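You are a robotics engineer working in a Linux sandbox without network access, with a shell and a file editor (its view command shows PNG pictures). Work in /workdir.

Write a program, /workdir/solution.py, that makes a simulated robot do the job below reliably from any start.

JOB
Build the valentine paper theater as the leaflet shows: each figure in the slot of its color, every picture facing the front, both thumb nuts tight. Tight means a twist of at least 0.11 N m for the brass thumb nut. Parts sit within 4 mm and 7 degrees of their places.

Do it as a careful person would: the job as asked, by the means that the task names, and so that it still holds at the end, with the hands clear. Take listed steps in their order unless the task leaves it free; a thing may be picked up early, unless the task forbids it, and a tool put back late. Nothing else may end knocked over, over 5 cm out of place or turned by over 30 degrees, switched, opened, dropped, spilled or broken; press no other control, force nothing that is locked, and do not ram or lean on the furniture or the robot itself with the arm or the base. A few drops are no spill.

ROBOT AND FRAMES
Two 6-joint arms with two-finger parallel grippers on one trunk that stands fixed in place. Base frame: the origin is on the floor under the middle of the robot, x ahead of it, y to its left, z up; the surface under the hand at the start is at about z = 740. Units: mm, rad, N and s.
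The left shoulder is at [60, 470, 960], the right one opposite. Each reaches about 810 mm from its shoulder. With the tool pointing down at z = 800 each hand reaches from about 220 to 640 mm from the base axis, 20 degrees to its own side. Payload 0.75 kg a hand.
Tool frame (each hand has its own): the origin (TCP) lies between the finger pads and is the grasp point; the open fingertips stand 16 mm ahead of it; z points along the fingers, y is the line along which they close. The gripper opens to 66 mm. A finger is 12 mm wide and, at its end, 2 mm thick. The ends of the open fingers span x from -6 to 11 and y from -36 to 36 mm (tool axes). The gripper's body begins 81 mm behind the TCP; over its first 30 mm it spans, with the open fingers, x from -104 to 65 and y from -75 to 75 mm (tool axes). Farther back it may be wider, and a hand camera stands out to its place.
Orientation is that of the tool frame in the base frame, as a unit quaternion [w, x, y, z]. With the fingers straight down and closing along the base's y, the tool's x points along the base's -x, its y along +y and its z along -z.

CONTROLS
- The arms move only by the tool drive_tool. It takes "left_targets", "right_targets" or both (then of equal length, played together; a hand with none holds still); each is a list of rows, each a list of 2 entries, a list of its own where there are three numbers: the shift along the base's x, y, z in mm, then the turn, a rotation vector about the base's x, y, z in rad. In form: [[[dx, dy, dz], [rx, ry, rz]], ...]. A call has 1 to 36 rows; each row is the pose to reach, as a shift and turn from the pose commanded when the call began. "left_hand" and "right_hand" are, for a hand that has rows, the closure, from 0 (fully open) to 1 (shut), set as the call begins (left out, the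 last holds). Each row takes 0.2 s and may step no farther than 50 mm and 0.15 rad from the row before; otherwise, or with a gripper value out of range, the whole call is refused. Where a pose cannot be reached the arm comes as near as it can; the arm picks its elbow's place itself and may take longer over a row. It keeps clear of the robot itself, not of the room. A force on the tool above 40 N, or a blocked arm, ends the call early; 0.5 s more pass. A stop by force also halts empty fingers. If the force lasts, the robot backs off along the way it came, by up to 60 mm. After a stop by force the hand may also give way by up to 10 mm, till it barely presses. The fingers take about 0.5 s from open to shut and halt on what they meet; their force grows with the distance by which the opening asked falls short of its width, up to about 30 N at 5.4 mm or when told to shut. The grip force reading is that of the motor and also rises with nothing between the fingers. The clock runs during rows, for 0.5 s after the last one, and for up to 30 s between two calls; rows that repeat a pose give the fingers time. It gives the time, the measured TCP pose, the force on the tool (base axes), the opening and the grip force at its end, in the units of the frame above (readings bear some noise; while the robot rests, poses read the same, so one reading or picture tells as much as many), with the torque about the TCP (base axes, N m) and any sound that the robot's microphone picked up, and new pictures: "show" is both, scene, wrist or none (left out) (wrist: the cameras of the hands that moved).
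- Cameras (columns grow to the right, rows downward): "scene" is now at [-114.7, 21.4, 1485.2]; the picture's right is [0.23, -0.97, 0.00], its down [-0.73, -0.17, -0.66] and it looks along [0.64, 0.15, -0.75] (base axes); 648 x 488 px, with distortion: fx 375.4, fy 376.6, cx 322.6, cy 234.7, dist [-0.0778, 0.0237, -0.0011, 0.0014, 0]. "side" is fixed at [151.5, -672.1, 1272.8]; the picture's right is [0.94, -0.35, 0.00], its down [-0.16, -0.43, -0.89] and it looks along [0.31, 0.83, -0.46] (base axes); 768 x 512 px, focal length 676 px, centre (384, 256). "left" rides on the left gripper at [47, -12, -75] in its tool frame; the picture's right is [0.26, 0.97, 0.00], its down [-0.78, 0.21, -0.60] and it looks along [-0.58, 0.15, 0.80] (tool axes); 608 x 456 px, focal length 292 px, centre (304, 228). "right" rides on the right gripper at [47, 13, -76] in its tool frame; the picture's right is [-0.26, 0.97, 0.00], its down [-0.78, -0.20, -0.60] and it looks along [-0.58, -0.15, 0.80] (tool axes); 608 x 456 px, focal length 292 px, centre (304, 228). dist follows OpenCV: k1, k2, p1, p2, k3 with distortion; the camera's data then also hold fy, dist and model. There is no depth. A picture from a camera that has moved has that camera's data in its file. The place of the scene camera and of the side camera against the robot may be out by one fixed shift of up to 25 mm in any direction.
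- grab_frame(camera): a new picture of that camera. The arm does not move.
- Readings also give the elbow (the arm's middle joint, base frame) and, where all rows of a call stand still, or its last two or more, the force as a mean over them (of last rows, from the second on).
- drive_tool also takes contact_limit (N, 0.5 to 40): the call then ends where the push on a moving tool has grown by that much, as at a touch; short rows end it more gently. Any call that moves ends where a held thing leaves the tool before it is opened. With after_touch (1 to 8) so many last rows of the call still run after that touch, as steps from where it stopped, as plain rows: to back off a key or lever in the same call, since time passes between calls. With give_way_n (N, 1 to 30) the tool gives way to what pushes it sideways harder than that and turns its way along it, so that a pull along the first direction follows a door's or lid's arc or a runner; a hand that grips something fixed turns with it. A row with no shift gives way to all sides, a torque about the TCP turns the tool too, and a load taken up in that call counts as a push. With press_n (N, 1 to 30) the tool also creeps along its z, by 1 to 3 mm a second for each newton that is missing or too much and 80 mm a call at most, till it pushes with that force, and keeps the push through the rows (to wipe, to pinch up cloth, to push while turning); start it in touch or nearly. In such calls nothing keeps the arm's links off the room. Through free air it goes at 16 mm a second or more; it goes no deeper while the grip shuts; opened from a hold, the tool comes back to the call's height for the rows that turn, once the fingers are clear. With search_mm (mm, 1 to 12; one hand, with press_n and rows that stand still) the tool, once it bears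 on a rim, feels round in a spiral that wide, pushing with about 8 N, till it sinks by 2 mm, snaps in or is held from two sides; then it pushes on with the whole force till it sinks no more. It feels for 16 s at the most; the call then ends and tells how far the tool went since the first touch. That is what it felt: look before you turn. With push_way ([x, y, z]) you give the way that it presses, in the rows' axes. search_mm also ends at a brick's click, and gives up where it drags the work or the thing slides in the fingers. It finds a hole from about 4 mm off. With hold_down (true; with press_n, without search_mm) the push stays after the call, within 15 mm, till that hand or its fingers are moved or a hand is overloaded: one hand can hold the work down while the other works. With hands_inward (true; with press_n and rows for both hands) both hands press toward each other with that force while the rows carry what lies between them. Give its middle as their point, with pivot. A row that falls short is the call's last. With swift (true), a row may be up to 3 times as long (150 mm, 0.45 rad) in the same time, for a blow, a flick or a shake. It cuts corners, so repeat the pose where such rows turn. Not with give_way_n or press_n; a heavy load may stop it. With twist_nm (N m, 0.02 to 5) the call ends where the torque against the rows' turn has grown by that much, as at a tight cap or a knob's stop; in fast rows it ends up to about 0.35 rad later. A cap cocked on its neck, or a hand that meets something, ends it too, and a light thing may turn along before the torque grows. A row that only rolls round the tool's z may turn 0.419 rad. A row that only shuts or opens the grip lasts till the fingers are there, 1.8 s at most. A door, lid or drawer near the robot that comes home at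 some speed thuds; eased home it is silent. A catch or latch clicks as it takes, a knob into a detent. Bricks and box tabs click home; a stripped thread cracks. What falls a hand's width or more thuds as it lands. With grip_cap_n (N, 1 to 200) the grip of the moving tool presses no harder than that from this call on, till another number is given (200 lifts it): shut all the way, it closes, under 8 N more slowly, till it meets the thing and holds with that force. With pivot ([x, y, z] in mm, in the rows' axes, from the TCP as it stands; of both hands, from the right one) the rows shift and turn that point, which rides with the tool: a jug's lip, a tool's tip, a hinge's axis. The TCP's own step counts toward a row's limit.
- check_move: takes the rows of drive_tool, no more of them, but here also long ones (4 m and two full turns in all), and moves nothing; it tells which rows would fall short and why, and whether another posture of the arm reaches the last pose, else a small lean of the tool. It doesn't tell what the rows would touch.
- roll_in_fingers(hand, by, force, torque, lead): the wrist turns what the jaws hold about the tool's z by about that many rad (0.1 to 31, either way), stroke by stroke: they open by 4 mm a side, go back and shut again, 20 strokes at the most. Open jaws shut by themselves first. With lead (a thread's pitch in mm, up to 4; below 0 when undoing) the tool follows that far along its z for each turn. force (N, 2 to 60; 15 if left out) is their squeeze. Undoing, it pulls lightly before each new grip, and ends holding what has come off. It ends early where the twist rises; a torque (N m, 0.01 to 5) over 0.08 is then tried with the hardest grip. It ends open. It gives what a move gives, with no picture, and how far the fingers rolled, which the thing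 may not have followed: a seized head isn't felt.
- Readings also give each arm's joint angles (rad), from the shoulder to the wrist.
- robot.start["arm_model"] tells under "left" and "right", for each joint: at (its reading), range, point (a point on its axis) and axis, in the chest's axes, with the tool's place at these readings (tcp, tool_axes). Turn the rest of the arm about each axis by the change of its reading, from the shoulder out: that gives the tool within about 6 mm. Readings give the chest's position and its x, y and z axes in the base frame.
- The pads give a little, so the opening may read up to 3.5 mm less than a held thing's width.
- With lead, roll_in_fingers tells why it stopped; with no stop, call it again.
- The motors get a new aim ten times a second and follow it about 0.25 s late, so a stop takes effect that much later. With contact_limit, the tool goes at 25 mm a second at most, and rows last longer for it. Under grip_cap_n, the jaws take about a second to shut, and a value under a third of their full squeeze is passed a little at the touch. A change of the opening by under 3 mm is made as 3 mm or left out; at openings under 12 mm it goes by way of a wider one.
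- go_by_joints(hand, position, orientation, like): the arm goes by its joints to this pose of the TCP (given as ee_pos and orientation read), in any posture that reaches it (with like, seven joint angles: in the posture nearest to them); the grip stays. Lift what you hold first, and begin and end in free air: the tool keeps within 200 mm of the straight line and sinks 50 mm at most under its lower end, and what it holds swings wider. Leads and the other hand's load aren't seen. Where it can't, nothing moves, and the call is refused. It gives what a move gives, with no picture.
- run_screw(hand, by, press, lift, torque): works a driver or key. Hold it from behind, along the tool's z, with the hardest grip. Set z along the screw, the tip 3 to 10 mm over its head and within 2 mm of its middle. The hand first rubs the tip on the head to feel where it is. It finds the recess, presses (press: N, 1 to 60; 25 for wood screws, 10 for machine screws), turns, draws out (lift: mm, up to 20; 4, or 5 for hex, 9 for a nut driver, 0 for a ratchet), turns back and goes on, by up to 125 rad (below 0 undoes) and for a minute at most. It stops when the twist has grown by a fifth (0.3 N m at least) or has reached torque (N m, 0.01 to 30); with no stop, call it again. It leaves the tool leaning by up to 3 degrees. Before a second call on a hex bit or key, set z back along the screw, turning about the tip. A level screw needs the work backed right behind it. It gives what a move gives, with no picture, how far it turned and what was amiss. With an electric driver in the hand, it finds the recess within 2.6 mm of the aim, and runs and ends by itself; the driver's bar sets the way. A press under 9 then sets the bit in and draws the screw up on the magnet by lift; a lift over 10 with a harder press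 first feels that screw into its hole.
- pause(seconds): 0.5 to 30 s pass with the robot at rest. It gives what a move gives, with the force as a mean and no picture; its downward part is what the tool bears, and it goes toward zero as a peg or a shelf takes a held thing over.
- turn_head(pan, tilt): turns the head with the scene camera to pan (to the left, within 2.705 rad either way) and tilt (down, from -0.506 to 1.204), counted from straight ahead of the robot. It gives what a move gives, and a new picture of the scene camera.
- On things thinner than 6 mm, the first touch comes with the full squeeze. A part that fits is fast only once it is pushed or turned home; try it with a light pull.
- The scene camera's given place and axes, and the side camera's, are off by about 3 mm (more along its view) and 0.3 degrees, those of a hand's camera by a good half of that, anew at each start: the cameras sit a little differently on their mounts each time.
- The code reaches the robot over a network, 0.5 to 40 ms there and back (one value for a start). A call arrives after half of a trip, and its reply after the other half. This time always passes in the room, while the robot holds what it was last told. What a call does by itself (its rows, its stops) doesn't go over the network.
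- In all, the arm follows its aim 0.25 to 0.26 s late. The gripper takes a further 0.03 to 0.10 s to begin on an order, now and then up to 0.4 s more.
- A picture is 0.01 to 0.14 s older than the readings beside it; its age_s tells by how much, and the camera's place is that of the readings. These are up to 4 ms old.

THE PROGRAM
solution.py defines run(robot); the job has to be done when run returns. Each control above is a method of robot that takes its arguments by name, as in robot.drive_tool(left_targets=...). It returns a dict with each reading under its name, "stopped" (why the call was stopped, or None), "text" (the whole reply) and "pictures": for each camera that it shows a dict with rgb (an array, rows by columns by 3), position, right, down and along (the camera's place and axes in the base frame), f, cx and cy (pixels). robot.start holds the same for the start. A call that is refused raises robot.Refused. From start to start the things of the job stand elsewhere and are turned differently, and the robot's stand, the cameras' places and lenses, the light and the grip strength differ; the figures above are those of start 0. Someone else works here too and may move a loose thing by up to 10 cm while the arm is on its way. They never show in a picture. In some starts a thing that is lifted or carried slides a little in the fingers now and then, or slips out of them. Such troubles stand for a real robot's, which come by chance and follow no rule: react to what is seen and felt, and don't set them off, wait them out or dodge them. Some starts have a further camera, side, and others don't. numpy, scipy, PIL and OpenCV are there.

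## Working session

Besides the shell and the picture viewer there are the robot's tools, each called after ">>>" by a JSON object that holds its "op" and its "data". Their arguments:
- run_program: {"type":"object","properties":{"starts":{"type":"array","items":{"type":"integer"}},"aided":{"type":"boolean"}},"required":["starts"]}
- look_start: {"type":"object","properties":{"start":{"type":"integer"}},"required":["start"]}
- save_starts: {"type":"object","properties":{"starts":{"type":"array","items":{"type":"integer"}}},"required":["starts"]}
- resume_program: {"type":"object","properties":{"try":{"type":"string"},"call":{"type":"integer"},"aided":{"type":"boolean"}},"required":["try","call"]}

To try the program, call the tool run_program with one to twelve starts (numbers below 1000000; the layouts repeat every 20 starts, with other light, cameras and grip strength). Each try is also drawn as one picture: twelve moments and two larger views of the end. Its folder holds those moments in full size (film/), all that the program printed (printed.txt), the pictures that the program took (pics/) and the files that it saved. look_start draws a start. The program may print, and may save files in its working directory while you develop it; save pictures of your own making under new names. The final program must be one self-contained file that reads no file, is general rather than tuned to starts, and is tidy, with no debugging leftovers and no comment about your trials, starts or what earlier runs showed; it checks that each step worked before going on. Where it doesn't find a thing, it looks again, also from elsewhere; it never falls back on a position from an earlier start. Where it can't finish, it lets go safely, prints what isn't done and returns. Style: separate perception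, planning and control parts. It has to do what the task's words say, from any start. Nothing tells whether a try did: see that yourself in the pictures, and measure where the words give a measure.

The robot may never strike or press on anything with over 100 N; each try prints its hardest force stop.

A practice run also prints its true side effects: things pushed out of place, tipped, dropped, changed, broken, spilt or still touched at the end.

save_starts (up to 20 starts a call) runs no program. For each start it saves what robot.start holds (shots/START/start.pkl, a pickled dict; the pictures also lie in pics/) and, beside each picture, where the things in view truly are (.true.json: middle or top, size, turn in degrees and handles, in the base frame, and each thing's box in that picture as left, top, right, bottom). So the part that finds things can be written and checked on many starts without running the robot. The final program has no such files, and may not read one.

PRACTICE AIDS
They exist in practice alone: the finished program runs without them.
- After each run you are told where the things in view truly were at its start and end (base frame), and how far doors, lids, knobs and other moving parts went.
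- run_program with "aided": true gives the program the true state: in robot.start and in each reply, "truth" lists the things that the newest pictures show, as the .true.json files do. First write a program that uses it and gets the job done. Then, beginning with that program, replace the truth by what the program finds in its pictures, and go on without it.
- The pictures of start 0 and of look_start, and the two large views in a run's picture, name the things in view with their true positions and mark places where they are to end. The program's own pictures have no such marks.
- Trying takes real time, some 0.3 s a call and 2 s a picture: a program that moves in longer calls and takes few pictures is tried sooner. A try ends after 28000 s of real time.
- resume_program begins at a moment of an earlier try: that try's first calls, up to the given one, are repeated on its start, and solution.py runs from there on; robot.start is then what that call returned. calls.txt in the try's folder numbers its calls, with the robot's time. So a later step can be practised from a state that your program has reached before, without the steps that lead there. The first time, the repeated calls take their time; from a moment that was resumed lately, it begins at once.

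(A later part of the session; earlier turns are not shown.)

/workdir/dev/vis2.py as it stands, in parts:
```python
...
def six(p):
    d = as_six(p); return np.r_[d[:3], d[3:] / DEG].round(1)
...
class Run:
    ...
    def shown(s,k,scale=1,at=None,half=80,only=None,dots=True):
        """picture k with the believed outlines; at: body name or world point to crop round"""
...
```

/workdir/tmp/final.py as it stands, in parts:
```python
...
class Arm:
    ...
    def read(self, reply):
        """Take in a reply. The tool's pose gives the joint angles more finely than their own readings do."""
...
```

View /workdir/runs/030_start1010/film.png

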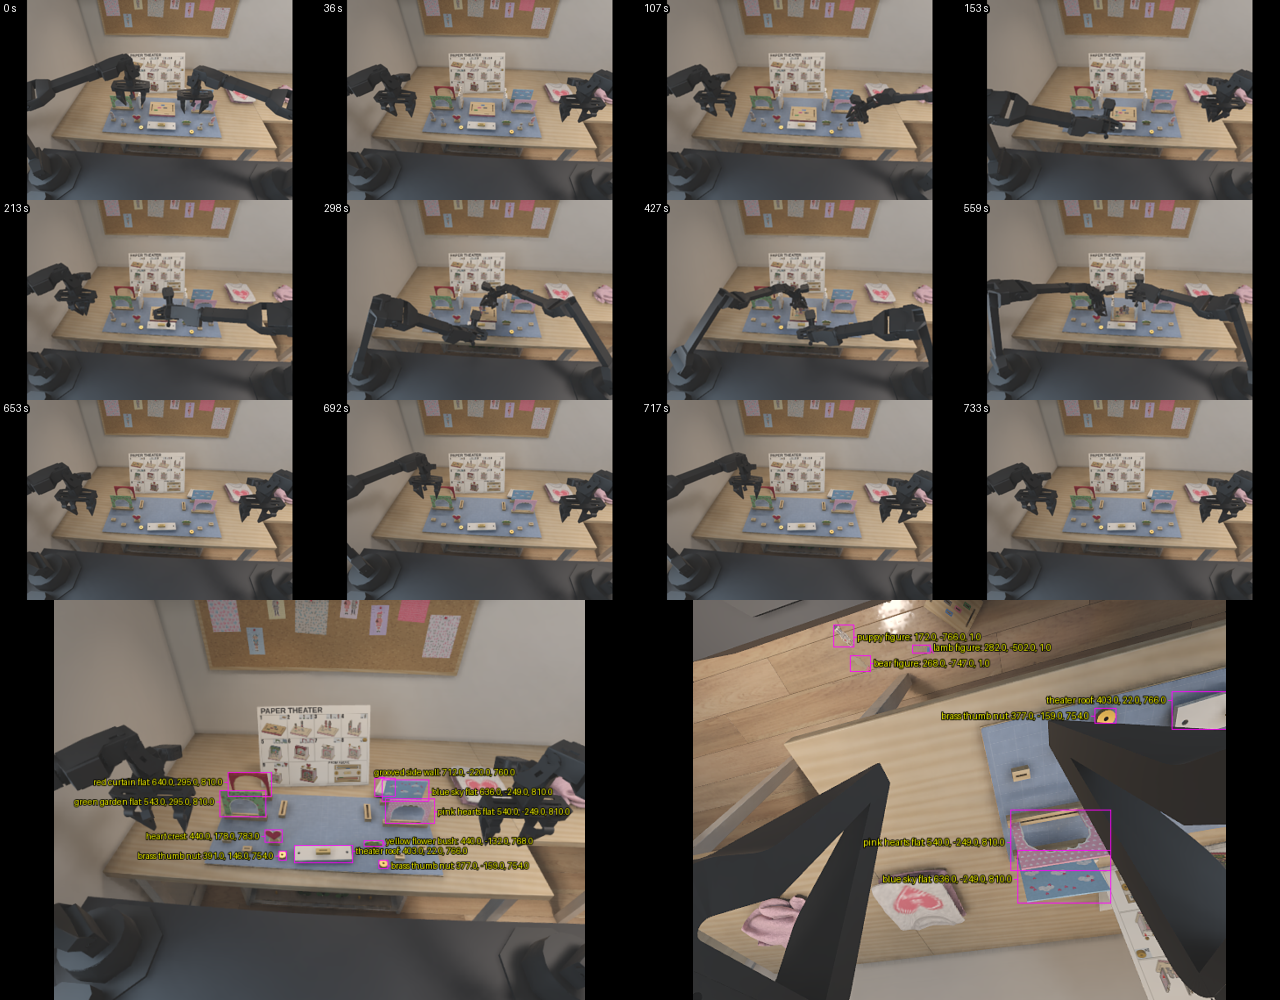

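```bash
cd /workdir; export OMP_NUM_THREADS=1 OPENBLAS_NUM_THREADS=1; python3 - <<'E'
exec(open('dev/vis2.py').read())
R=Run('030_start1010')
print([ (k,list(R.L[k][2]['pictures'])[0]) for k in sorted(R.K) if 264<k<340])
ims=[R.shown(k,1.3,only=['right wall','stage','left wall'],dots=True) for k in (282,283,324,325)]
h=min(i.shape[0] for i in ims); w=min(i.shape[1] for i in ims)
cv2.imwrite('tmp/o.png',np.vstack([np.hstack([i[:h,:w] for i in ims[:2]]),np.hstack([i[:h,:w] for i in ims[2:]])])[:,:,::-1])
E
sed -n '/JOB left wall/,/JOB right wall/p' runs/030_start1010/out.txt | cut -c1-200;  sed -n '/JOB bear/,/JOB puppy/p' runs/030_start1010/out.txt | grep -v candid | cut -c1-200
```

```text
[(269, 'right'), (271, 'right'), (282, 'left'), (283, 'right'), (285, 'left'), (286, 'right'), (288, 'left'), (289, 'right'), (292, 'left'), (293, 'right'), (296, 'left'), (297, 'right'), (301, 'left'), (302, 'right'), (305, 'left'), (306, 'right'), (310, 'left'), (311, 'right'), (315, 'left'), (316, 'right'), (319, 'left'), (320, 'right'), (324, 'left'), (325, 'right'), (333, 'scene'), (335, 'left'), (337, 'left')]
234 JOB left wall left 0.01 tilt 25.0 sweep 0.0 drop 0 skew 0
239   approach left wall [215.     0.47] 0.66
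241   approach left wall [226.     0.37] 0.66
244   closed 11.2 [-1.5 -0.3 -0.1 -0.2 -0.2  0. ] [-2.7  1.8  1.5]
245   lifted [-1.98  0.4  21.37] 11.2 [ 0.4 -0.2 -4.1]
248   lookout [-102.88 -230.16   63.59]
251    WIDE left wall 0.26 0.47 [-1.4 -1.  -6.4 -0.6 -0.1  0.6]
251   measure [ 0.2 -1.7 16.5  0.2 -1.2  0.2] grip [ 5.4 -0.1  4.5  0.1 -1.3 -0. ] F [-0.3  0.3  1.1] [457.     0.75] [238.     0.48] 0.73 0.63
254   measure [ 2.7  1.5 16.2  0.4  0.   0.1] grip [ 4.3 -0.1  5.1 -0.  -1.   0.2] F [-8.1  7.6 -1.9] [455.     0.79] [219.     0.44] 0.74 0.67
255     peck [-0. -0.] [-0.4  -0.21 -3.06] [ 8.5 -8.9 -1.1]
256      lower 5.44 [-0.8  -0.48  4.09] [ 3.2 -1.8  1.7]
257      lower -1.7 [-0.3  -0.93  0.01] [1.2 0.  4.5]
259   measure [ 0.1 -0.3  0.   0.1 -0.2  0.1] grip [ 4.  -0.1  5.3 -0.2 -0.9  0.3] F [1.2 0.  4.5] [427.    0.8] [254.     0.45] 0.75 0.6
263   left [-0.  -0.2  0.  -0.  -0.1  0.2] [438.     0.81] [209.     0.58] stage [ -4.   -9.6 764.   -0.    0.    0.4]
264 glance [120.     0.73] [103.     0.79] [15.   0.9] [17.    0.91]
264 JOB right wall right 0.05 tilt 25.0 sweep 0.0 drop 0 skew 0
111 JOB bear right 1.14 tilt 46.0 sweep 0.0 drop 0 skew 0
117   approach bear [119.     0.71] 0.63
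119   approach bear [139.     0.67] 0.62
122   closed 1.8 [ 0.8 -0.4 -0.7  0.2 -0.1  0.1] [1.1 0.9 0.2]
123   lifted [ 0.93 -0.65 25.56] 1.8 [-1.1  0.3 -3.3]
126   lookout [-250.89   25.79   63.17]
129   measure [-3.5 -1.3 16.8 -0.5  1.1  0.8] grip [-0.2 -0.1  0.4 -0.7  0.1  0.1] F [-4.6 -3.6  1. ] [105.    0.5] [131.     0.76] 0.67 0.71
132   measure [-0.9 -0.7  9.9  0.   0.3  0.1] grip [-0.  -0.   0.4 -0.7 -0.1  0. ] F [-1.8 -1.4  0.4] [104.     0.49] [141.     0.72] 0.65 0.69
133     peck [-0. -0.] [1.43 1.57 1.47] [-8.7 -7.7  1.3]
135   measure [ 1.3  1.7 11.6  0.3 -0.2 -0.2] grip [ 0.  -0.   0.5 -0.7 -0.1  0. ] F [-8.7 -7.7  1.3] [93.    0.54] [134.     0.72] 0.66 0.7
136     peck [-0. -0.] [0.71 0.23 1.76] [0.6 0.3 2.5]
137     peck [-0.3  -0.15] [-0.64 -1.01 -0.77] [1.4 0.7 1.8]
139   measure [-0.6 -0.9  9.2  0.2 -0.3 -0.2] grip [ 0.  -0.   0.3 -0.7 -0.3 -0.1] F [1.4 0.7 1.8] [96.    0.52] [136.     0.72] 0.67 0.7
140     peck [-0.3  0.3] [-0.8   0.63  0.4 ] [-2.  -2.9  2.7]
141      lower 4.0 [-0.36  1.04  9.15] [-1.  -0.6  2.6]
142     peck [-0.15 -0.15] [ 1.73 -1.74  0.36] [-1.8 -1.5  2.9]
144   measure [ 1.4 -1.8 10.2  0.2 -0.3 -0.2] grip [-0.1 -0.   0.3 -0.7 -0.3 -0. ] F [-1.8 -1.5  2.9] [90.    0.53] [132.     0.73] 0.66 0.71
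145     peck [-0.15 -0.15] [-1.51  0.79  0.29] [-1.7 -0.5  3.1]
146     peck [-0.  -0.3] [ 1.31 -0.94  0.68] [-2.6 -2.   2. ]
147      lower 4.0 [ 2.16 -0.65 10.12] [0.7 0.6 2.1]
149   measure [ 1.9 -0.9 10.2  0.  -0.3 -0.2] grip [-0.1 -0.   0.3 -0.8 -0.2  0. ] F [0.7 0.6 2.1] [99.    0.48] [129.     0.74] 0.66 0.7
150     peck [-0.  -0.3] [-0.65  0.05  0.7 ] [0.6 0.9 1.8]
151     peck [ 0.3  -0.45] [ 2.19 -2.04  2.11] [0.9 1.  2.5]
153   measure [ 2.5 -2.1 12.   0.1 -0.5 -0.3] grip [-0.3 -0.   0.3 -0.8 -0.   0. ] F [0.9 1.  2.5] [96.    0.51] [123.     0.72] 0.65 0.71
154     peck [ 0.3  -0.45] [-3.69  2.26  0.35] [-1.9 -1.5  2.9]
155      lower 4.0 [-3.37  2.48  9.88] [-8.2 -6.8  3.6]
156     peck [ 0.3  -0.45] [ 4.25 -3.3   0.79] [-2.  -1.   2.2]
158   measure [ 3.9 -3.7 10.6 -0.  -0.3 -0.2] grip [-0.2 -0.   0.2 -0.8 -0.   0. ] F [-2.  -1.   2.2] [101.     0.52] [119.     0.73] 0.67 0.71
159     peck [ 0.3  -0.45] [-4.04 -1.   -0.31] [-8.2 -8.1  4. ]
160     peck [ 0.3  -0.45] [2.59 1.02 0.11] [2.6 3.3 1.9]
161      lower 4.0 [ 3.05  1.22 10.11] [0.9 0.7 3.8]
163   measure [ 3.1  1.  10.3  0.5 -0.1 -0.2] grip [-0.2 -0.   0.3 -0.9  0.1  0.1] F [0.9 0.7 3.8] [90.    0.49] [127.     0.73] 0.66 0.71
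164     peck [ 0.3  -0.45] [ 1.88 -1.3   1.63] [0.9 0.6 1.8]
165     peck [ 0.3  -0.45] [-3.15 -0.25  0.28] [-3.5 -3.1  1.9]
167   measure [-3.2  0.3 10.5 -0.2  0.1 -0.2] grip [-0.3 -0.1  0.4 -0.9  0.2  0. ] F [-3.5 -3.1  1.9] [93.    0.54] [132.     0.74] 0.65 0.7
168     peck [ 0.3  -0.45] [ 4.   -0.54  2.07] [2.  0.5 2.6]
169     peck [ 0.3  -0.45] [-2.    2.21  1.07] [1.7 1.9 1.5]
171   measure [-2.   2.5 10.9  0.6 -0.3  0.1] grip [-0.4 -0.1  0.3 -0.8 -0.1 -0. ] F [1.7 1.9 1.5] [94.    0.49] [133.     0.69] 0.65 0.7
172     peck [ 0.3  -0.45] [ 2.86 -2.55  0.31] [-0.4 -1.4  2.6]
172 TROUBLE the bear does not go in
178    stage 0.73 [ -4.1  -9.6 764.    0.   -0.    0.4]
180   lookout [-250.88   25.74   63.22]
183   measure [-1.   0.8 22.2  0.2 -0.3  0.2] grip [-0.3 -0.   0.3 -0.8  0.  -0. ] F [1.7 1.  2.3] [95.    0.55] [133.     0.74] 0.66 0.71
186   measure [-1.3 -0.3 14.7 -0.1 -0.1  0.2] grip [-0.2 -0.   0.2 -0.8 -0.   0. ] F [-3.7 -3.1  2.4] [95.    0.49] [124.     0.77] 0.67 0.7
187     peck [-0. -0.] [1.25 1.76 0.38] [-8.7 -6.9  2.3]
188      lower 4.0 [ 1.82  2.02 10.41] [-5.1 -4.2  4.1]
190   measure [ 2.1  2.1 10.3  0.4 -0.7 -0. ] grip [-0.2 -0.   0.2 -0.6 -0.  -0.1] F [-5.1 -4.2  4.1] [100.     0.49] [124.     0.71] 0.65 0.69
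191     peck [-0. -0.] [ 2.15 -1.19  0.21] [1.5 1.5 3.6]
192     peck [-0. -0.] [ 0.02  0.06 -2.26] [1.8 1.9 1.8]
193      lower 4.0 [-0.29 -0.52  4.9 ] [3.3 2.4 1.4]
194      lower -1.1 [-0.5  -0.32  0.3 ] [-3.6 -3.5  4.2]
195      lower -3.6 [-0.29 -0.27  0.24] [-4.8 -4.3  4.7]
197   measure [-0.3 -0.6  0.3  0.1 -0.2 -0.1] grip [-0.2 -0.   0.2 -0.7  0.1 -0.1] F [-4.8 -4.3  4.7] [79.    0.55] [122.    0.7] 0.65 0.69
202   left [-0.2 -0.1  0.1  0.   0.2  0.1] [95.   0.5] [119.     0.76] stage [ -4.2  -9.5 764.    0.    0.    0.4]
203 glance [117.     0.73] [65.    0.87] [0. 0.] [17.    0.91]
203 JOB puppy left 0.66 tilt 42.0 sweep 0.0 drop 0 skew 0
```

View /workdir/tmp/o.png

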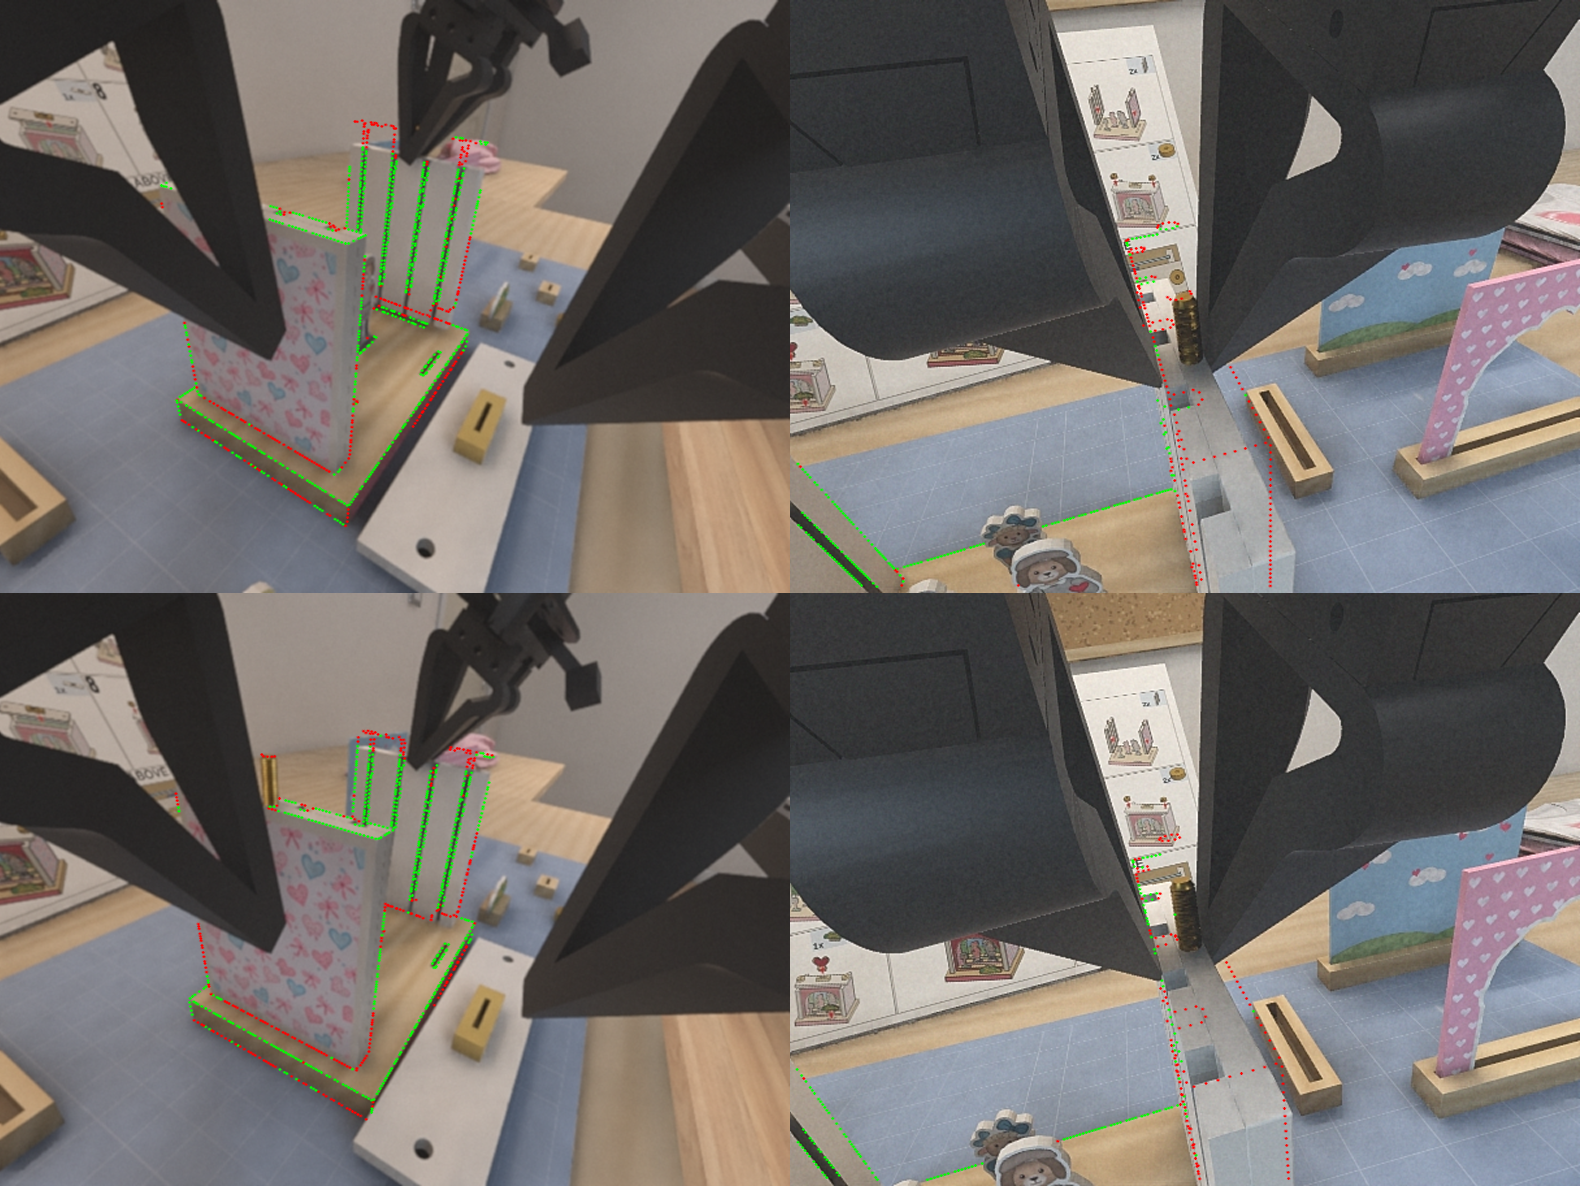

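```bash
cd /workdir; sed -n '/JOB roof/,$p' runs/030_start1009/out.txt | grep -v "candidate\|    back\|stroke" | cut -c1-190 | head -110
```

```text
383 JOB roof left 0.14 tilt 20.0 sweep 0.0 drop 0 skew 0
387   approach roof [470.     0.83] 0.77
389   approach roof [442.     0.84] 0.77
391   closed 42.8 [ 0.2  0.3 -0.1 -0.  -0.1  0. ] [ 4.9 -2.5  7.2]
392   lifted [ 0.18  0.8  23.54] 42.8 [ 0.5  0.3 -4.7]
395   lookout [ -33.73 -216.81   16.  ]
398   measure [ 1.   1.  23.4  1.   0.4  0.6] grip [ 0.3 -0.1  4.7 -1.1  0.4 -0.3] F [-0.3 -0.3  1.5] [81.    0.87] [477.     0.63] 0.66 0.41
401   measure [-0.1  0.5 21.6  0.5  0.1  0.1] grip [ 0.3 -0.1  4.9 -1.1  0.3 -0.3] F [  8.3 -10.1  -0.2] [102.     0.83] [472.     0.67] 0.66 0.51
402     peck [-0. -0.] [-0.56  0.05 -4.49] [ 1.9 -2.3  1.1]
403      lower 10.01 [ 0.09  0.93 10.21] [ 2.2 -1.7  3.1]
404      lower 2.22 [0.44 0.95 1.31] [ 1.5 -1.1  1.4]
405      lower -1.7 [ 0.91  0.46 -0.43] [ 2.  -1.5  5.4]
407   measure [ 0.7  0.3 -0.3 -0.   0.1  0.2] grip [ 0.3 -0.1  4.8 -1.1  0.5 -0.3] F [ 2.  -1.5  5.4] [113.     0.88] [401.     0.76] 0.75 0.67
411   left [ 0.7  0.2 -0.2  0.   0.2  0. ] [124.     0.87] [470.     0.83] stage [ -4.4 -26.8 764.    0.    0.   -9.6]
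412 glance [69.    0.69] [12.    0.91] [11.   0.9]
412 JOB left nut left 0.96 tilt 0.0 sweep 144.0 drop 0 skew 0
416   approach left nut [59.    0.82] 0.73
418   approach left nut [60.   0.8] 0.68
422   closed 22.3 [-0.7 -0.7 -0.4  0.1  0.2  0.2] [ 0.3 -1.  -0.1]
423   lifted [ 0.79 -0.35 26.4 ] 22.3 [ 0.4  0.6 -3.9]
424 TEXT ['heard: thud', 'stopped in row 8 (left hand): the held thing left the tool; the commanded pose is now the measured one']
424 STOP left stopped in row 8 (left hand): the held thing left the tool; the commanded pose is now the measured one time: 733.6
left_ee_pos: [335.2, 210.9, 933.0]
left_orientation: [-0.015, 0.153, 0.988, 0.006]
left_force: [1.8, -2.2, 0.5]
left_ft_torque: [0.11, 0.04, -0.01]
left_gripper_width: 0.0
left_grip_force: 24.5
left_joint angles: [0.752, 0.161, 0.0, 1.801, 0.009, 1.211, 0.44]
left_elbow: [138.0, 397.0, 1
425 TROUBLE the left arm stopped: stopped in row 8 (left hand): the held thing left the tool; the commanded pose is now the measured one
429    stage 0.57 [ -4.6 -26.8 764.    0.    0.   -9.7]
430 glance [73.    0.67] [12.    0.79] [12.   0.9]
430 JOB left nut left 0.94 tilt 0.0 sweep 144.0 drop 0 skew 0
432   approach left nut [37.    0.44] 0.67
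434    WIDE left nut 0.24 0.44 [-1.1 -0.6  5.5  0.8 -8.9  1.1]
434   approach left nut [62.    0.48] 0.63
437   closed 23.5 [-0.3  0.3 -0.3 -0.2 -0.3 -0. ] [ 1.4 -1.5  1.2]
438   lifted [-1.59  1.16 23.05] 23.5 [ 0.2  0.8 -4.8]
441   lookout [-218.15  -23.52   16.01]
444   measure [-0.2 -1.3 24.2 -0.2 -0.1  0.1] grip [ 0.3  0.1 -0.1  0.   0.4  0. ] F [ 6.6 -6.9  0. ] [17.   0.3] [48.    0.45] 0.62 0.7
447   measure [-1.9 -0.6 14.4 -0.   0.1  0.1] grip [ 1.   0.1 -1.1 -0.   0.4 -0. ] F [ 1.4 -1.3  1.9] [22.    0.35] [48.   0.4] 0.6 0.72
448     peck [-0. -0.] [-0.63 -1.22  1.33] [ 0.6 -2.4  9.8]
450   measure [-0.9 -1.3 12.  -0.2 -0.2  0.1] grip [ 1.2  0.  -0.9 -0.   0.3 -0. ] F [ 0.6 -2.4  9.8] [16.    0.35] [48.    0.41] 0.59 0.7
451     peck [0.15 0.15] [ 1.79 -0.72  2.42] [-2.6  1.8  6.3]
452     peck [-0.    0.15] [0.71 0.12 2.53] [ 3.8 -4.9 12.9]
454   measure [ 0.5  0.2 12.9 -0.6 -0.4 -0.3] grip [ 1.3  0.  -1.  -0.   0.3 -0. ] F [ 3.8 -4.9 12.9] [19.    0.51] [48.    0.38] 0.59 0.73
455     peck [-0.45  0.15] [-0.01 -0.05  3.11] [ 5.1 -4.5 10.7]
456     peck [-0.6  0.6] [-0.98 -0.38  2.33] [ 4.3 -4.2 12.2]
458   measure [-1.7  0.1 12.5 -0.6 -0.2 -0.3] grip [ 1.3  0.  -1.1 -0.   0.2 -0.1] F [ 4.3 -4.2 12.2] [17.   0.3] [46.    0.42] 0.57 0.7
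459     peck [-0.3   0.75] [-0.36  0.24  2.89] [ 3.3 -5.2 12.3]
460     peck [0.15 1.2 ] [1.22 2.2  4.12] [ 3.7 -4.5 12.7]
462   measure [ 0.7  2.1 14.1 -0.5 -0.5 -0.2] grip [ 1.4 -0.  -1.3 -0.1  0.2 -0.1] F [ 3.7 -4.5 12.7] [18.    0.43] [48.    0.43] 0.59 0.71
463     peck [ 0.3 -0.9] [ 0.3  -2.4   3.01] [ 5.4 -3.5 11.1]
464     peck [ 0.45 -0.75] [ 0.78 -0.08  2.79] [ 5.2 -5.9 11.7]
466   measure [ 0.7 -0.6 12.8 -0.6 -0.4  0.1] grip [ 1.3 -0.  -1.2 -0.1  0.2 -0.1] F [ 5.2 -5.9 11.7] [20.    0.37] [46.    0.42] 0.58 0.71
467     peck [-0.45  1.05] [-0.07  1.84  3.65] [ 4.5 -4.2 12.4]
468     peck [-0.75  0.75] [-0.89  1.72  2.65] [-2.9  2.7  6.4]
470   measure [-1.3  1.  12.3 -0.2 -0.2 -0.2] grip [ 1.3 -0.  -1.1 -0.1  0.2 -0.1] F [-2.9  2.7  6.4] [22.    0.43] [48.    0.39] 0.59 0.69
471     peck [1.05 0.75] [2.16 1.14 3.88] [ 3.8 -5.7 12.9]
472     peck [-0.15 -0.9 ] [-0.14 -0.99  2.43] [ 3.  -2.4  9.5]
474   measure [-0.3 -0.5 12.  -0.3 -0.5  0. ] grip [ 1.2 -0.  -0.9 -0.1  0.2 -0.1] F [ 3.  -2.4  9.5] [22.    0.36] [48.    0.41] 0.58 0.74
475     peck [0.75 0.75] [1.08 2.06 3.21] [-0.4 -1.   9.1]
476     peck [0.9 0.6] [1.39 0.4  2.77] [ 6.3 -4.7 11.3]
478   measure [ 1.4  0.7 13.3 -0.2 -0.8 -0.3] grip [ 1.2 -0.1 -1.1 -0.1  0.2 -0.1] F [ 6.3 -4.7 11.3] [19.    0.42] [48.    0.33] 0.58 0.69
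479     peck [ 0.45 -1.2 ] [-2.22 -4.21 -0.94] [ 1.2 -2.   7.7]
480      lower 4.0 [-2.09 -4.91  9.06] [ 2.8 -3.3  9.6]
481     peck [ 0.45 -1.2 ] [ 1.75 -0.19  2.51] [ 6.  -5.7 11.4]
483   measure [ 1.1 -1.3 12.3 -0.5 -0.3 -0.2] grip [ 1.4 -0.1 -1.2 -0.1  0.1 -0.2] F [ 6.  -5.7 11.4] [18.    0.25] [49.    0.41] 0.58 0.69
484     peck [-0.3  0.9] [0.28 0.98 3.06] [ 5.4 -5.4 13.2]
484 TROUBLE the left nut does not go in
490    stage 0.58 [ -3.  -26.7 764.    0.    0.  -10.2]
492   lookout [-218.15  -23.52   16.03]
495   measure [-0.6  0.  23.3  0.  -0.1 -0.1] grip [ 1.1 -0.1 -0.9 -0.1  0.1 -0.1] F [ 8.3 -6.8  1.2] [18.   0.4] [50.    0.47] 0.6 0.7
498   measure [-0.8 -0.1 13.8  0.1  0.  -0.4] grip [ 1.2 -0.1 -1.  -0.1  0.1 -0.2] F [ 0.1 -0.5  1.9] [17.    0.26] [47.    0.41] 0.59 0.71
499     peck [-0. -0.] [ 0.1  -1.21  1.51] [ 3.4 -4.1 10.2]
501   measure [-0.3 -1.3 11.8 -0.3 -0.2 -0.3] grip [ 1.2 -0.1 -1.1 -0.1  0.1 -0.2] F [ 3.4 -4.1 10.2] [17.   0.4] [49.    0.44] 0.58 0.69
502     peck [-0.    0.15] [ 0.47 -0.71  2.23] [ 4.  -5.4 11.6]
503     peck [-0.15  0.45] [0.78 0.49 2.56] [-0.4 -1.1  7.3]
505   measure [ 0.7  0.2 12.5 -0.3 -0.4 -0.1] grip [ 1.2 -0.1 -1.  -0.1  0.1 -0.2] F [-0.4 -1.1  7.3] [15.    0.37] [49.    0.36] 0.6 0.68
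506     peck [-0.6  0.3] [ 0.02 -0.2   2.11] [ 5.  -5.4 12.4]
507     peck [-0.6  0.6] [-1.23  0.24  1.53] [ 4.3 -5.4 12.2]
509   measure [-1.5 -0.1 11.4 -0.8 -0.2 -0.1] grip [ 1.1 -0.1 -0.9 -0.1  0.1 -0.2] F [ 4.3 -5.4 12.2] [20.   0.3] [48.    0.43] 0.6 0.71
510     peck [-0.3  0.9] [0.33 0.2  2.39] [ 6.  -5.8 11.9]
511     peck [-0.45  1.05] [-0.75  1.75  2.65] [ 3.2 -4.9 12.4]
512    WIDE left nut 0.16 0.33 [-1.5  0.5  0.5  0.  -0.   0. ]
513   measure [-1.5  2.1 13.  -0.5 -0.3 -0.2] grip [ 1.4 -0.1 -1.4 -0.1  0.  -0.2] F [ 3.2 -4.9 12.4] [17.    0.42] [47.    0.41] 0.59 0.71
514     peck [-0.45  0.9 ] [0.02 0.86 1.77] [ 1.6 -2.1  9.7]
515     peck [-0.9   0.45] [-0.9  -1.08  1.25] [ 5.8 -5.  11. ]
517   measure [-1.1 -1.9 11.2 -0.3 -0.6 -0. ] grip [ 1.5 -0.1 -1.4 -0.1  0.  -0.2] F [ 5.8 -5.  11. ] [17.    0.28] [46.    0.41] 0.59 0.7
518     peck [-0.9  0.6] [-1.27  0.95  2.76] [ 4.  -5.1 12.1]
519     peck [ 1.5 -0. ] [0.96 0.11 2.94] [-1.3  0.   9.3]
521   measure [ 0.4  0.9 13.2 -0.7  0.  -0.3] grip [ 1.5 -0.1 -1.5 -0.1  0.  -0.2] F [-1.3  0.   9.3] [17.    0.31] [47.    0.36] 0.59 0.67
522     peck [ 1.5 -0.6] [ 2.17 -2.53  2.33] [ 4.6 -4.5  9.9]
523     peck [ 1.5  -0.45] [1.88 0.85 3.76] [ 0.4 -1.9 11. ]
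525   measure [ 1.7  0.6 13.6 -0.6 -0.3  0.1] grip [ 1.5 -0.1 -1.5 -0.1  0.  -0.2] F [ 0.4 -1.9 11. ] [17.    0.32] [46.   0.4] 0.61 0.64
526     peck [-0.9  -0.45] [-0.01 -0.45  1.92] [ 2.9 -3.8  8.2]
527     peck [ 1.5 -0.9] [ 1.16 -0.51  1.6 ] [ 0.8 -2.9 10. ]
529   measure [ 0.8 -0.7 11.5 -0.2 -0.2 -0.2] grip [ 1.4 -0.1 -1.5 -0.1  0.  -0.2] F [ 0.8 -2.9 10. ] [19.    0.47] [47.    0.42] 0.56 0.56
530     peck [-1.35 -0.45] [-1.41 -1.23 -0.18] [ 6.5 -6.6 10.5]
531      lower 4.0 [-1.46 -1.88  9.03] [ 4.9 -6.1  9.5]
532     peck [0.3  1.95] [1.72 4.91 0.61] [0.5 0.6 7.9]
532 TROUBLE the left nut left the fingers
533 TEXT ['heard: thud']
539    stage 0.58 [ -1.  -26.9 764.   -0.    0.  -10.8]
541    stage 0.73 [ -1.  -26.9 764.   -0.    0.  -10.8]
542 glance [76.    0.64] [9.  0.9] [9.  0.9]
542 JOB left nut left 1.72 tilt 16.0 sweep 72.0 drop 0 skew 0
544   approach left nut [24.    0.88] 0.59
546   approach left nut [26.    0.87] 0.6
```

View /workdir/runs/030_start1009/film.png

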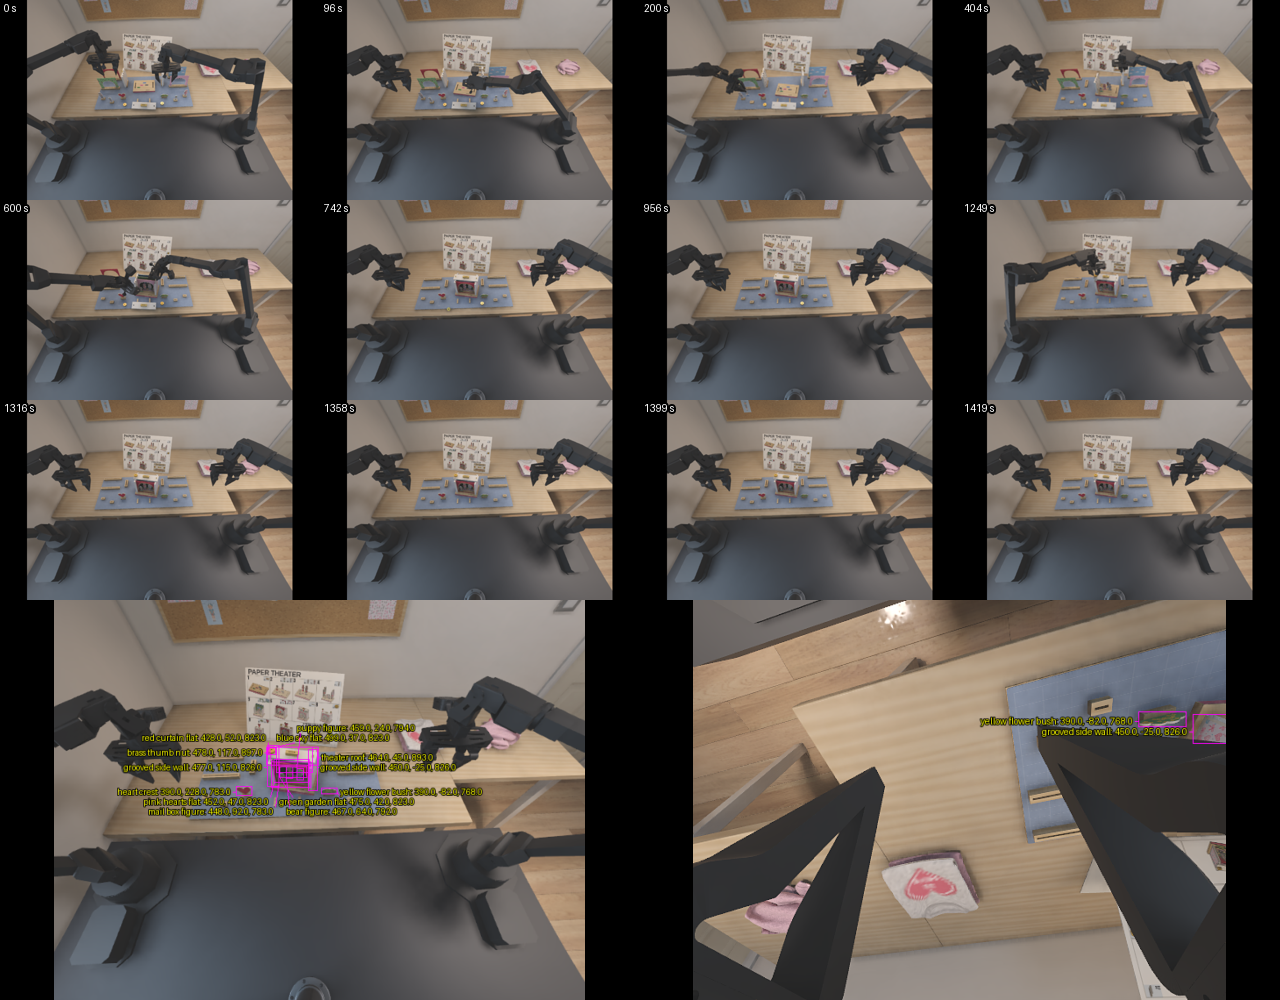

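```bash
cd /workdir; export OMP_NUM_THREADS=1 OPENBLAS_NUM_THREADS=1; python3 - <<'E'
exec(open('dev/vis2.py').read())
R=Run('030_start1009')
ims=[R.shown(k,3,at='left nut',half=60,only=['left nut','left wall'],dots=d) for d in (False,True) for k in (418,432,434,443,444)]
cv2.imwrite('tmp/o.png',np.vstack([np.hstack(ims[:5]),np.hstack(ims[5:])])[:,:,::-1])
print(six(R.K[432]['bodies']['left nut']),six(R.K[434]['bodies']['left nut']))
E
sed -n '/^425 TROUBLE/,/^430 glance/p' runs/030_start1009/out.txt | cut -c1-150; for r in runs/030_*; do echo $r $(awk '/ JOB /{if(n)printf "%s ",c; c=0;n=1} / peck /{c++} END{print c}' $r/out.txt); done
```

```text
[-164.4  104.3  740.     0.     0.   -36. ] [-165.8  104.4  745.5   -2.    -8.8  -34.9]
425 TROUBLE the left arm stopped: stopped in row 8 (left hand): the held thing left the tool; the commanded pose is now the measured one
429    stage 0.57 [ -4.6 -26.8 764.    0.    0.   -9.7]
429    candidate left nut 0.94 1.56 [-128.9 -134.8  748.     0.     0.     0. ]
429    candidate left nut 0.58 1.11 [-165.3  105.1  740.     0.     0.     0. ]
429    candidate left nut 0.33 0.33 [-106. -236.  748.    0.    0.    0.]
429    candidate right nut 0.58 1.11 [-165.3  105.1  740.     0.     0.     0. ]
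429    candidate right nut 0.37 1.0 [-128.9 -134.4  748.     0.     0.     0. ]
429    candidate right nut 0.35 0.35 [-106. -236.  748.    0.    0.    0.]
430 glance [73.    0.67] [12.    0.79] [12.   0.9]
runs/030_start1000 1 1 1 2 1 1 4 1 1 1 1 1 1 1 1
runs/030_start1001 1 1 4 1 1 5 1 1 1 1 1 1 1 1 1
runs/030_start1002 4 4 1 1 1 1 1 7 1 1 2 1 1 1 1
runs/030_start1003 1 1 1 1 1 2 1 1 1 1 1 1 1 1 1
runs/030_start1004 1 1 3 4 1 1 1 1 1 1 1 1 1 2 1
runs/030_start1005 1 1 1 1 1 1 1 1 1 1 1 1 1 1 1
runs/030_start1006 3 2 2 6 1 1 1 1 1 1 1 1 1 1 1
runs/030_start1007 2 19 2 1 1 1 1 1 1 1 0 1 1 1 2 1
runs/030_start1008 1 1 1 1 1 1 1 1 2 1 1 1 0 1 1 1
runs/030_start1009 1 1 3 1 1 1 1 1 1 1 1 0 35 1
runs/030_start1010 1 2 21 1 1 18
runs/030_start1011 2 1 3 1 1 1 2 1 1 1 1 1 0 4 1 1
```

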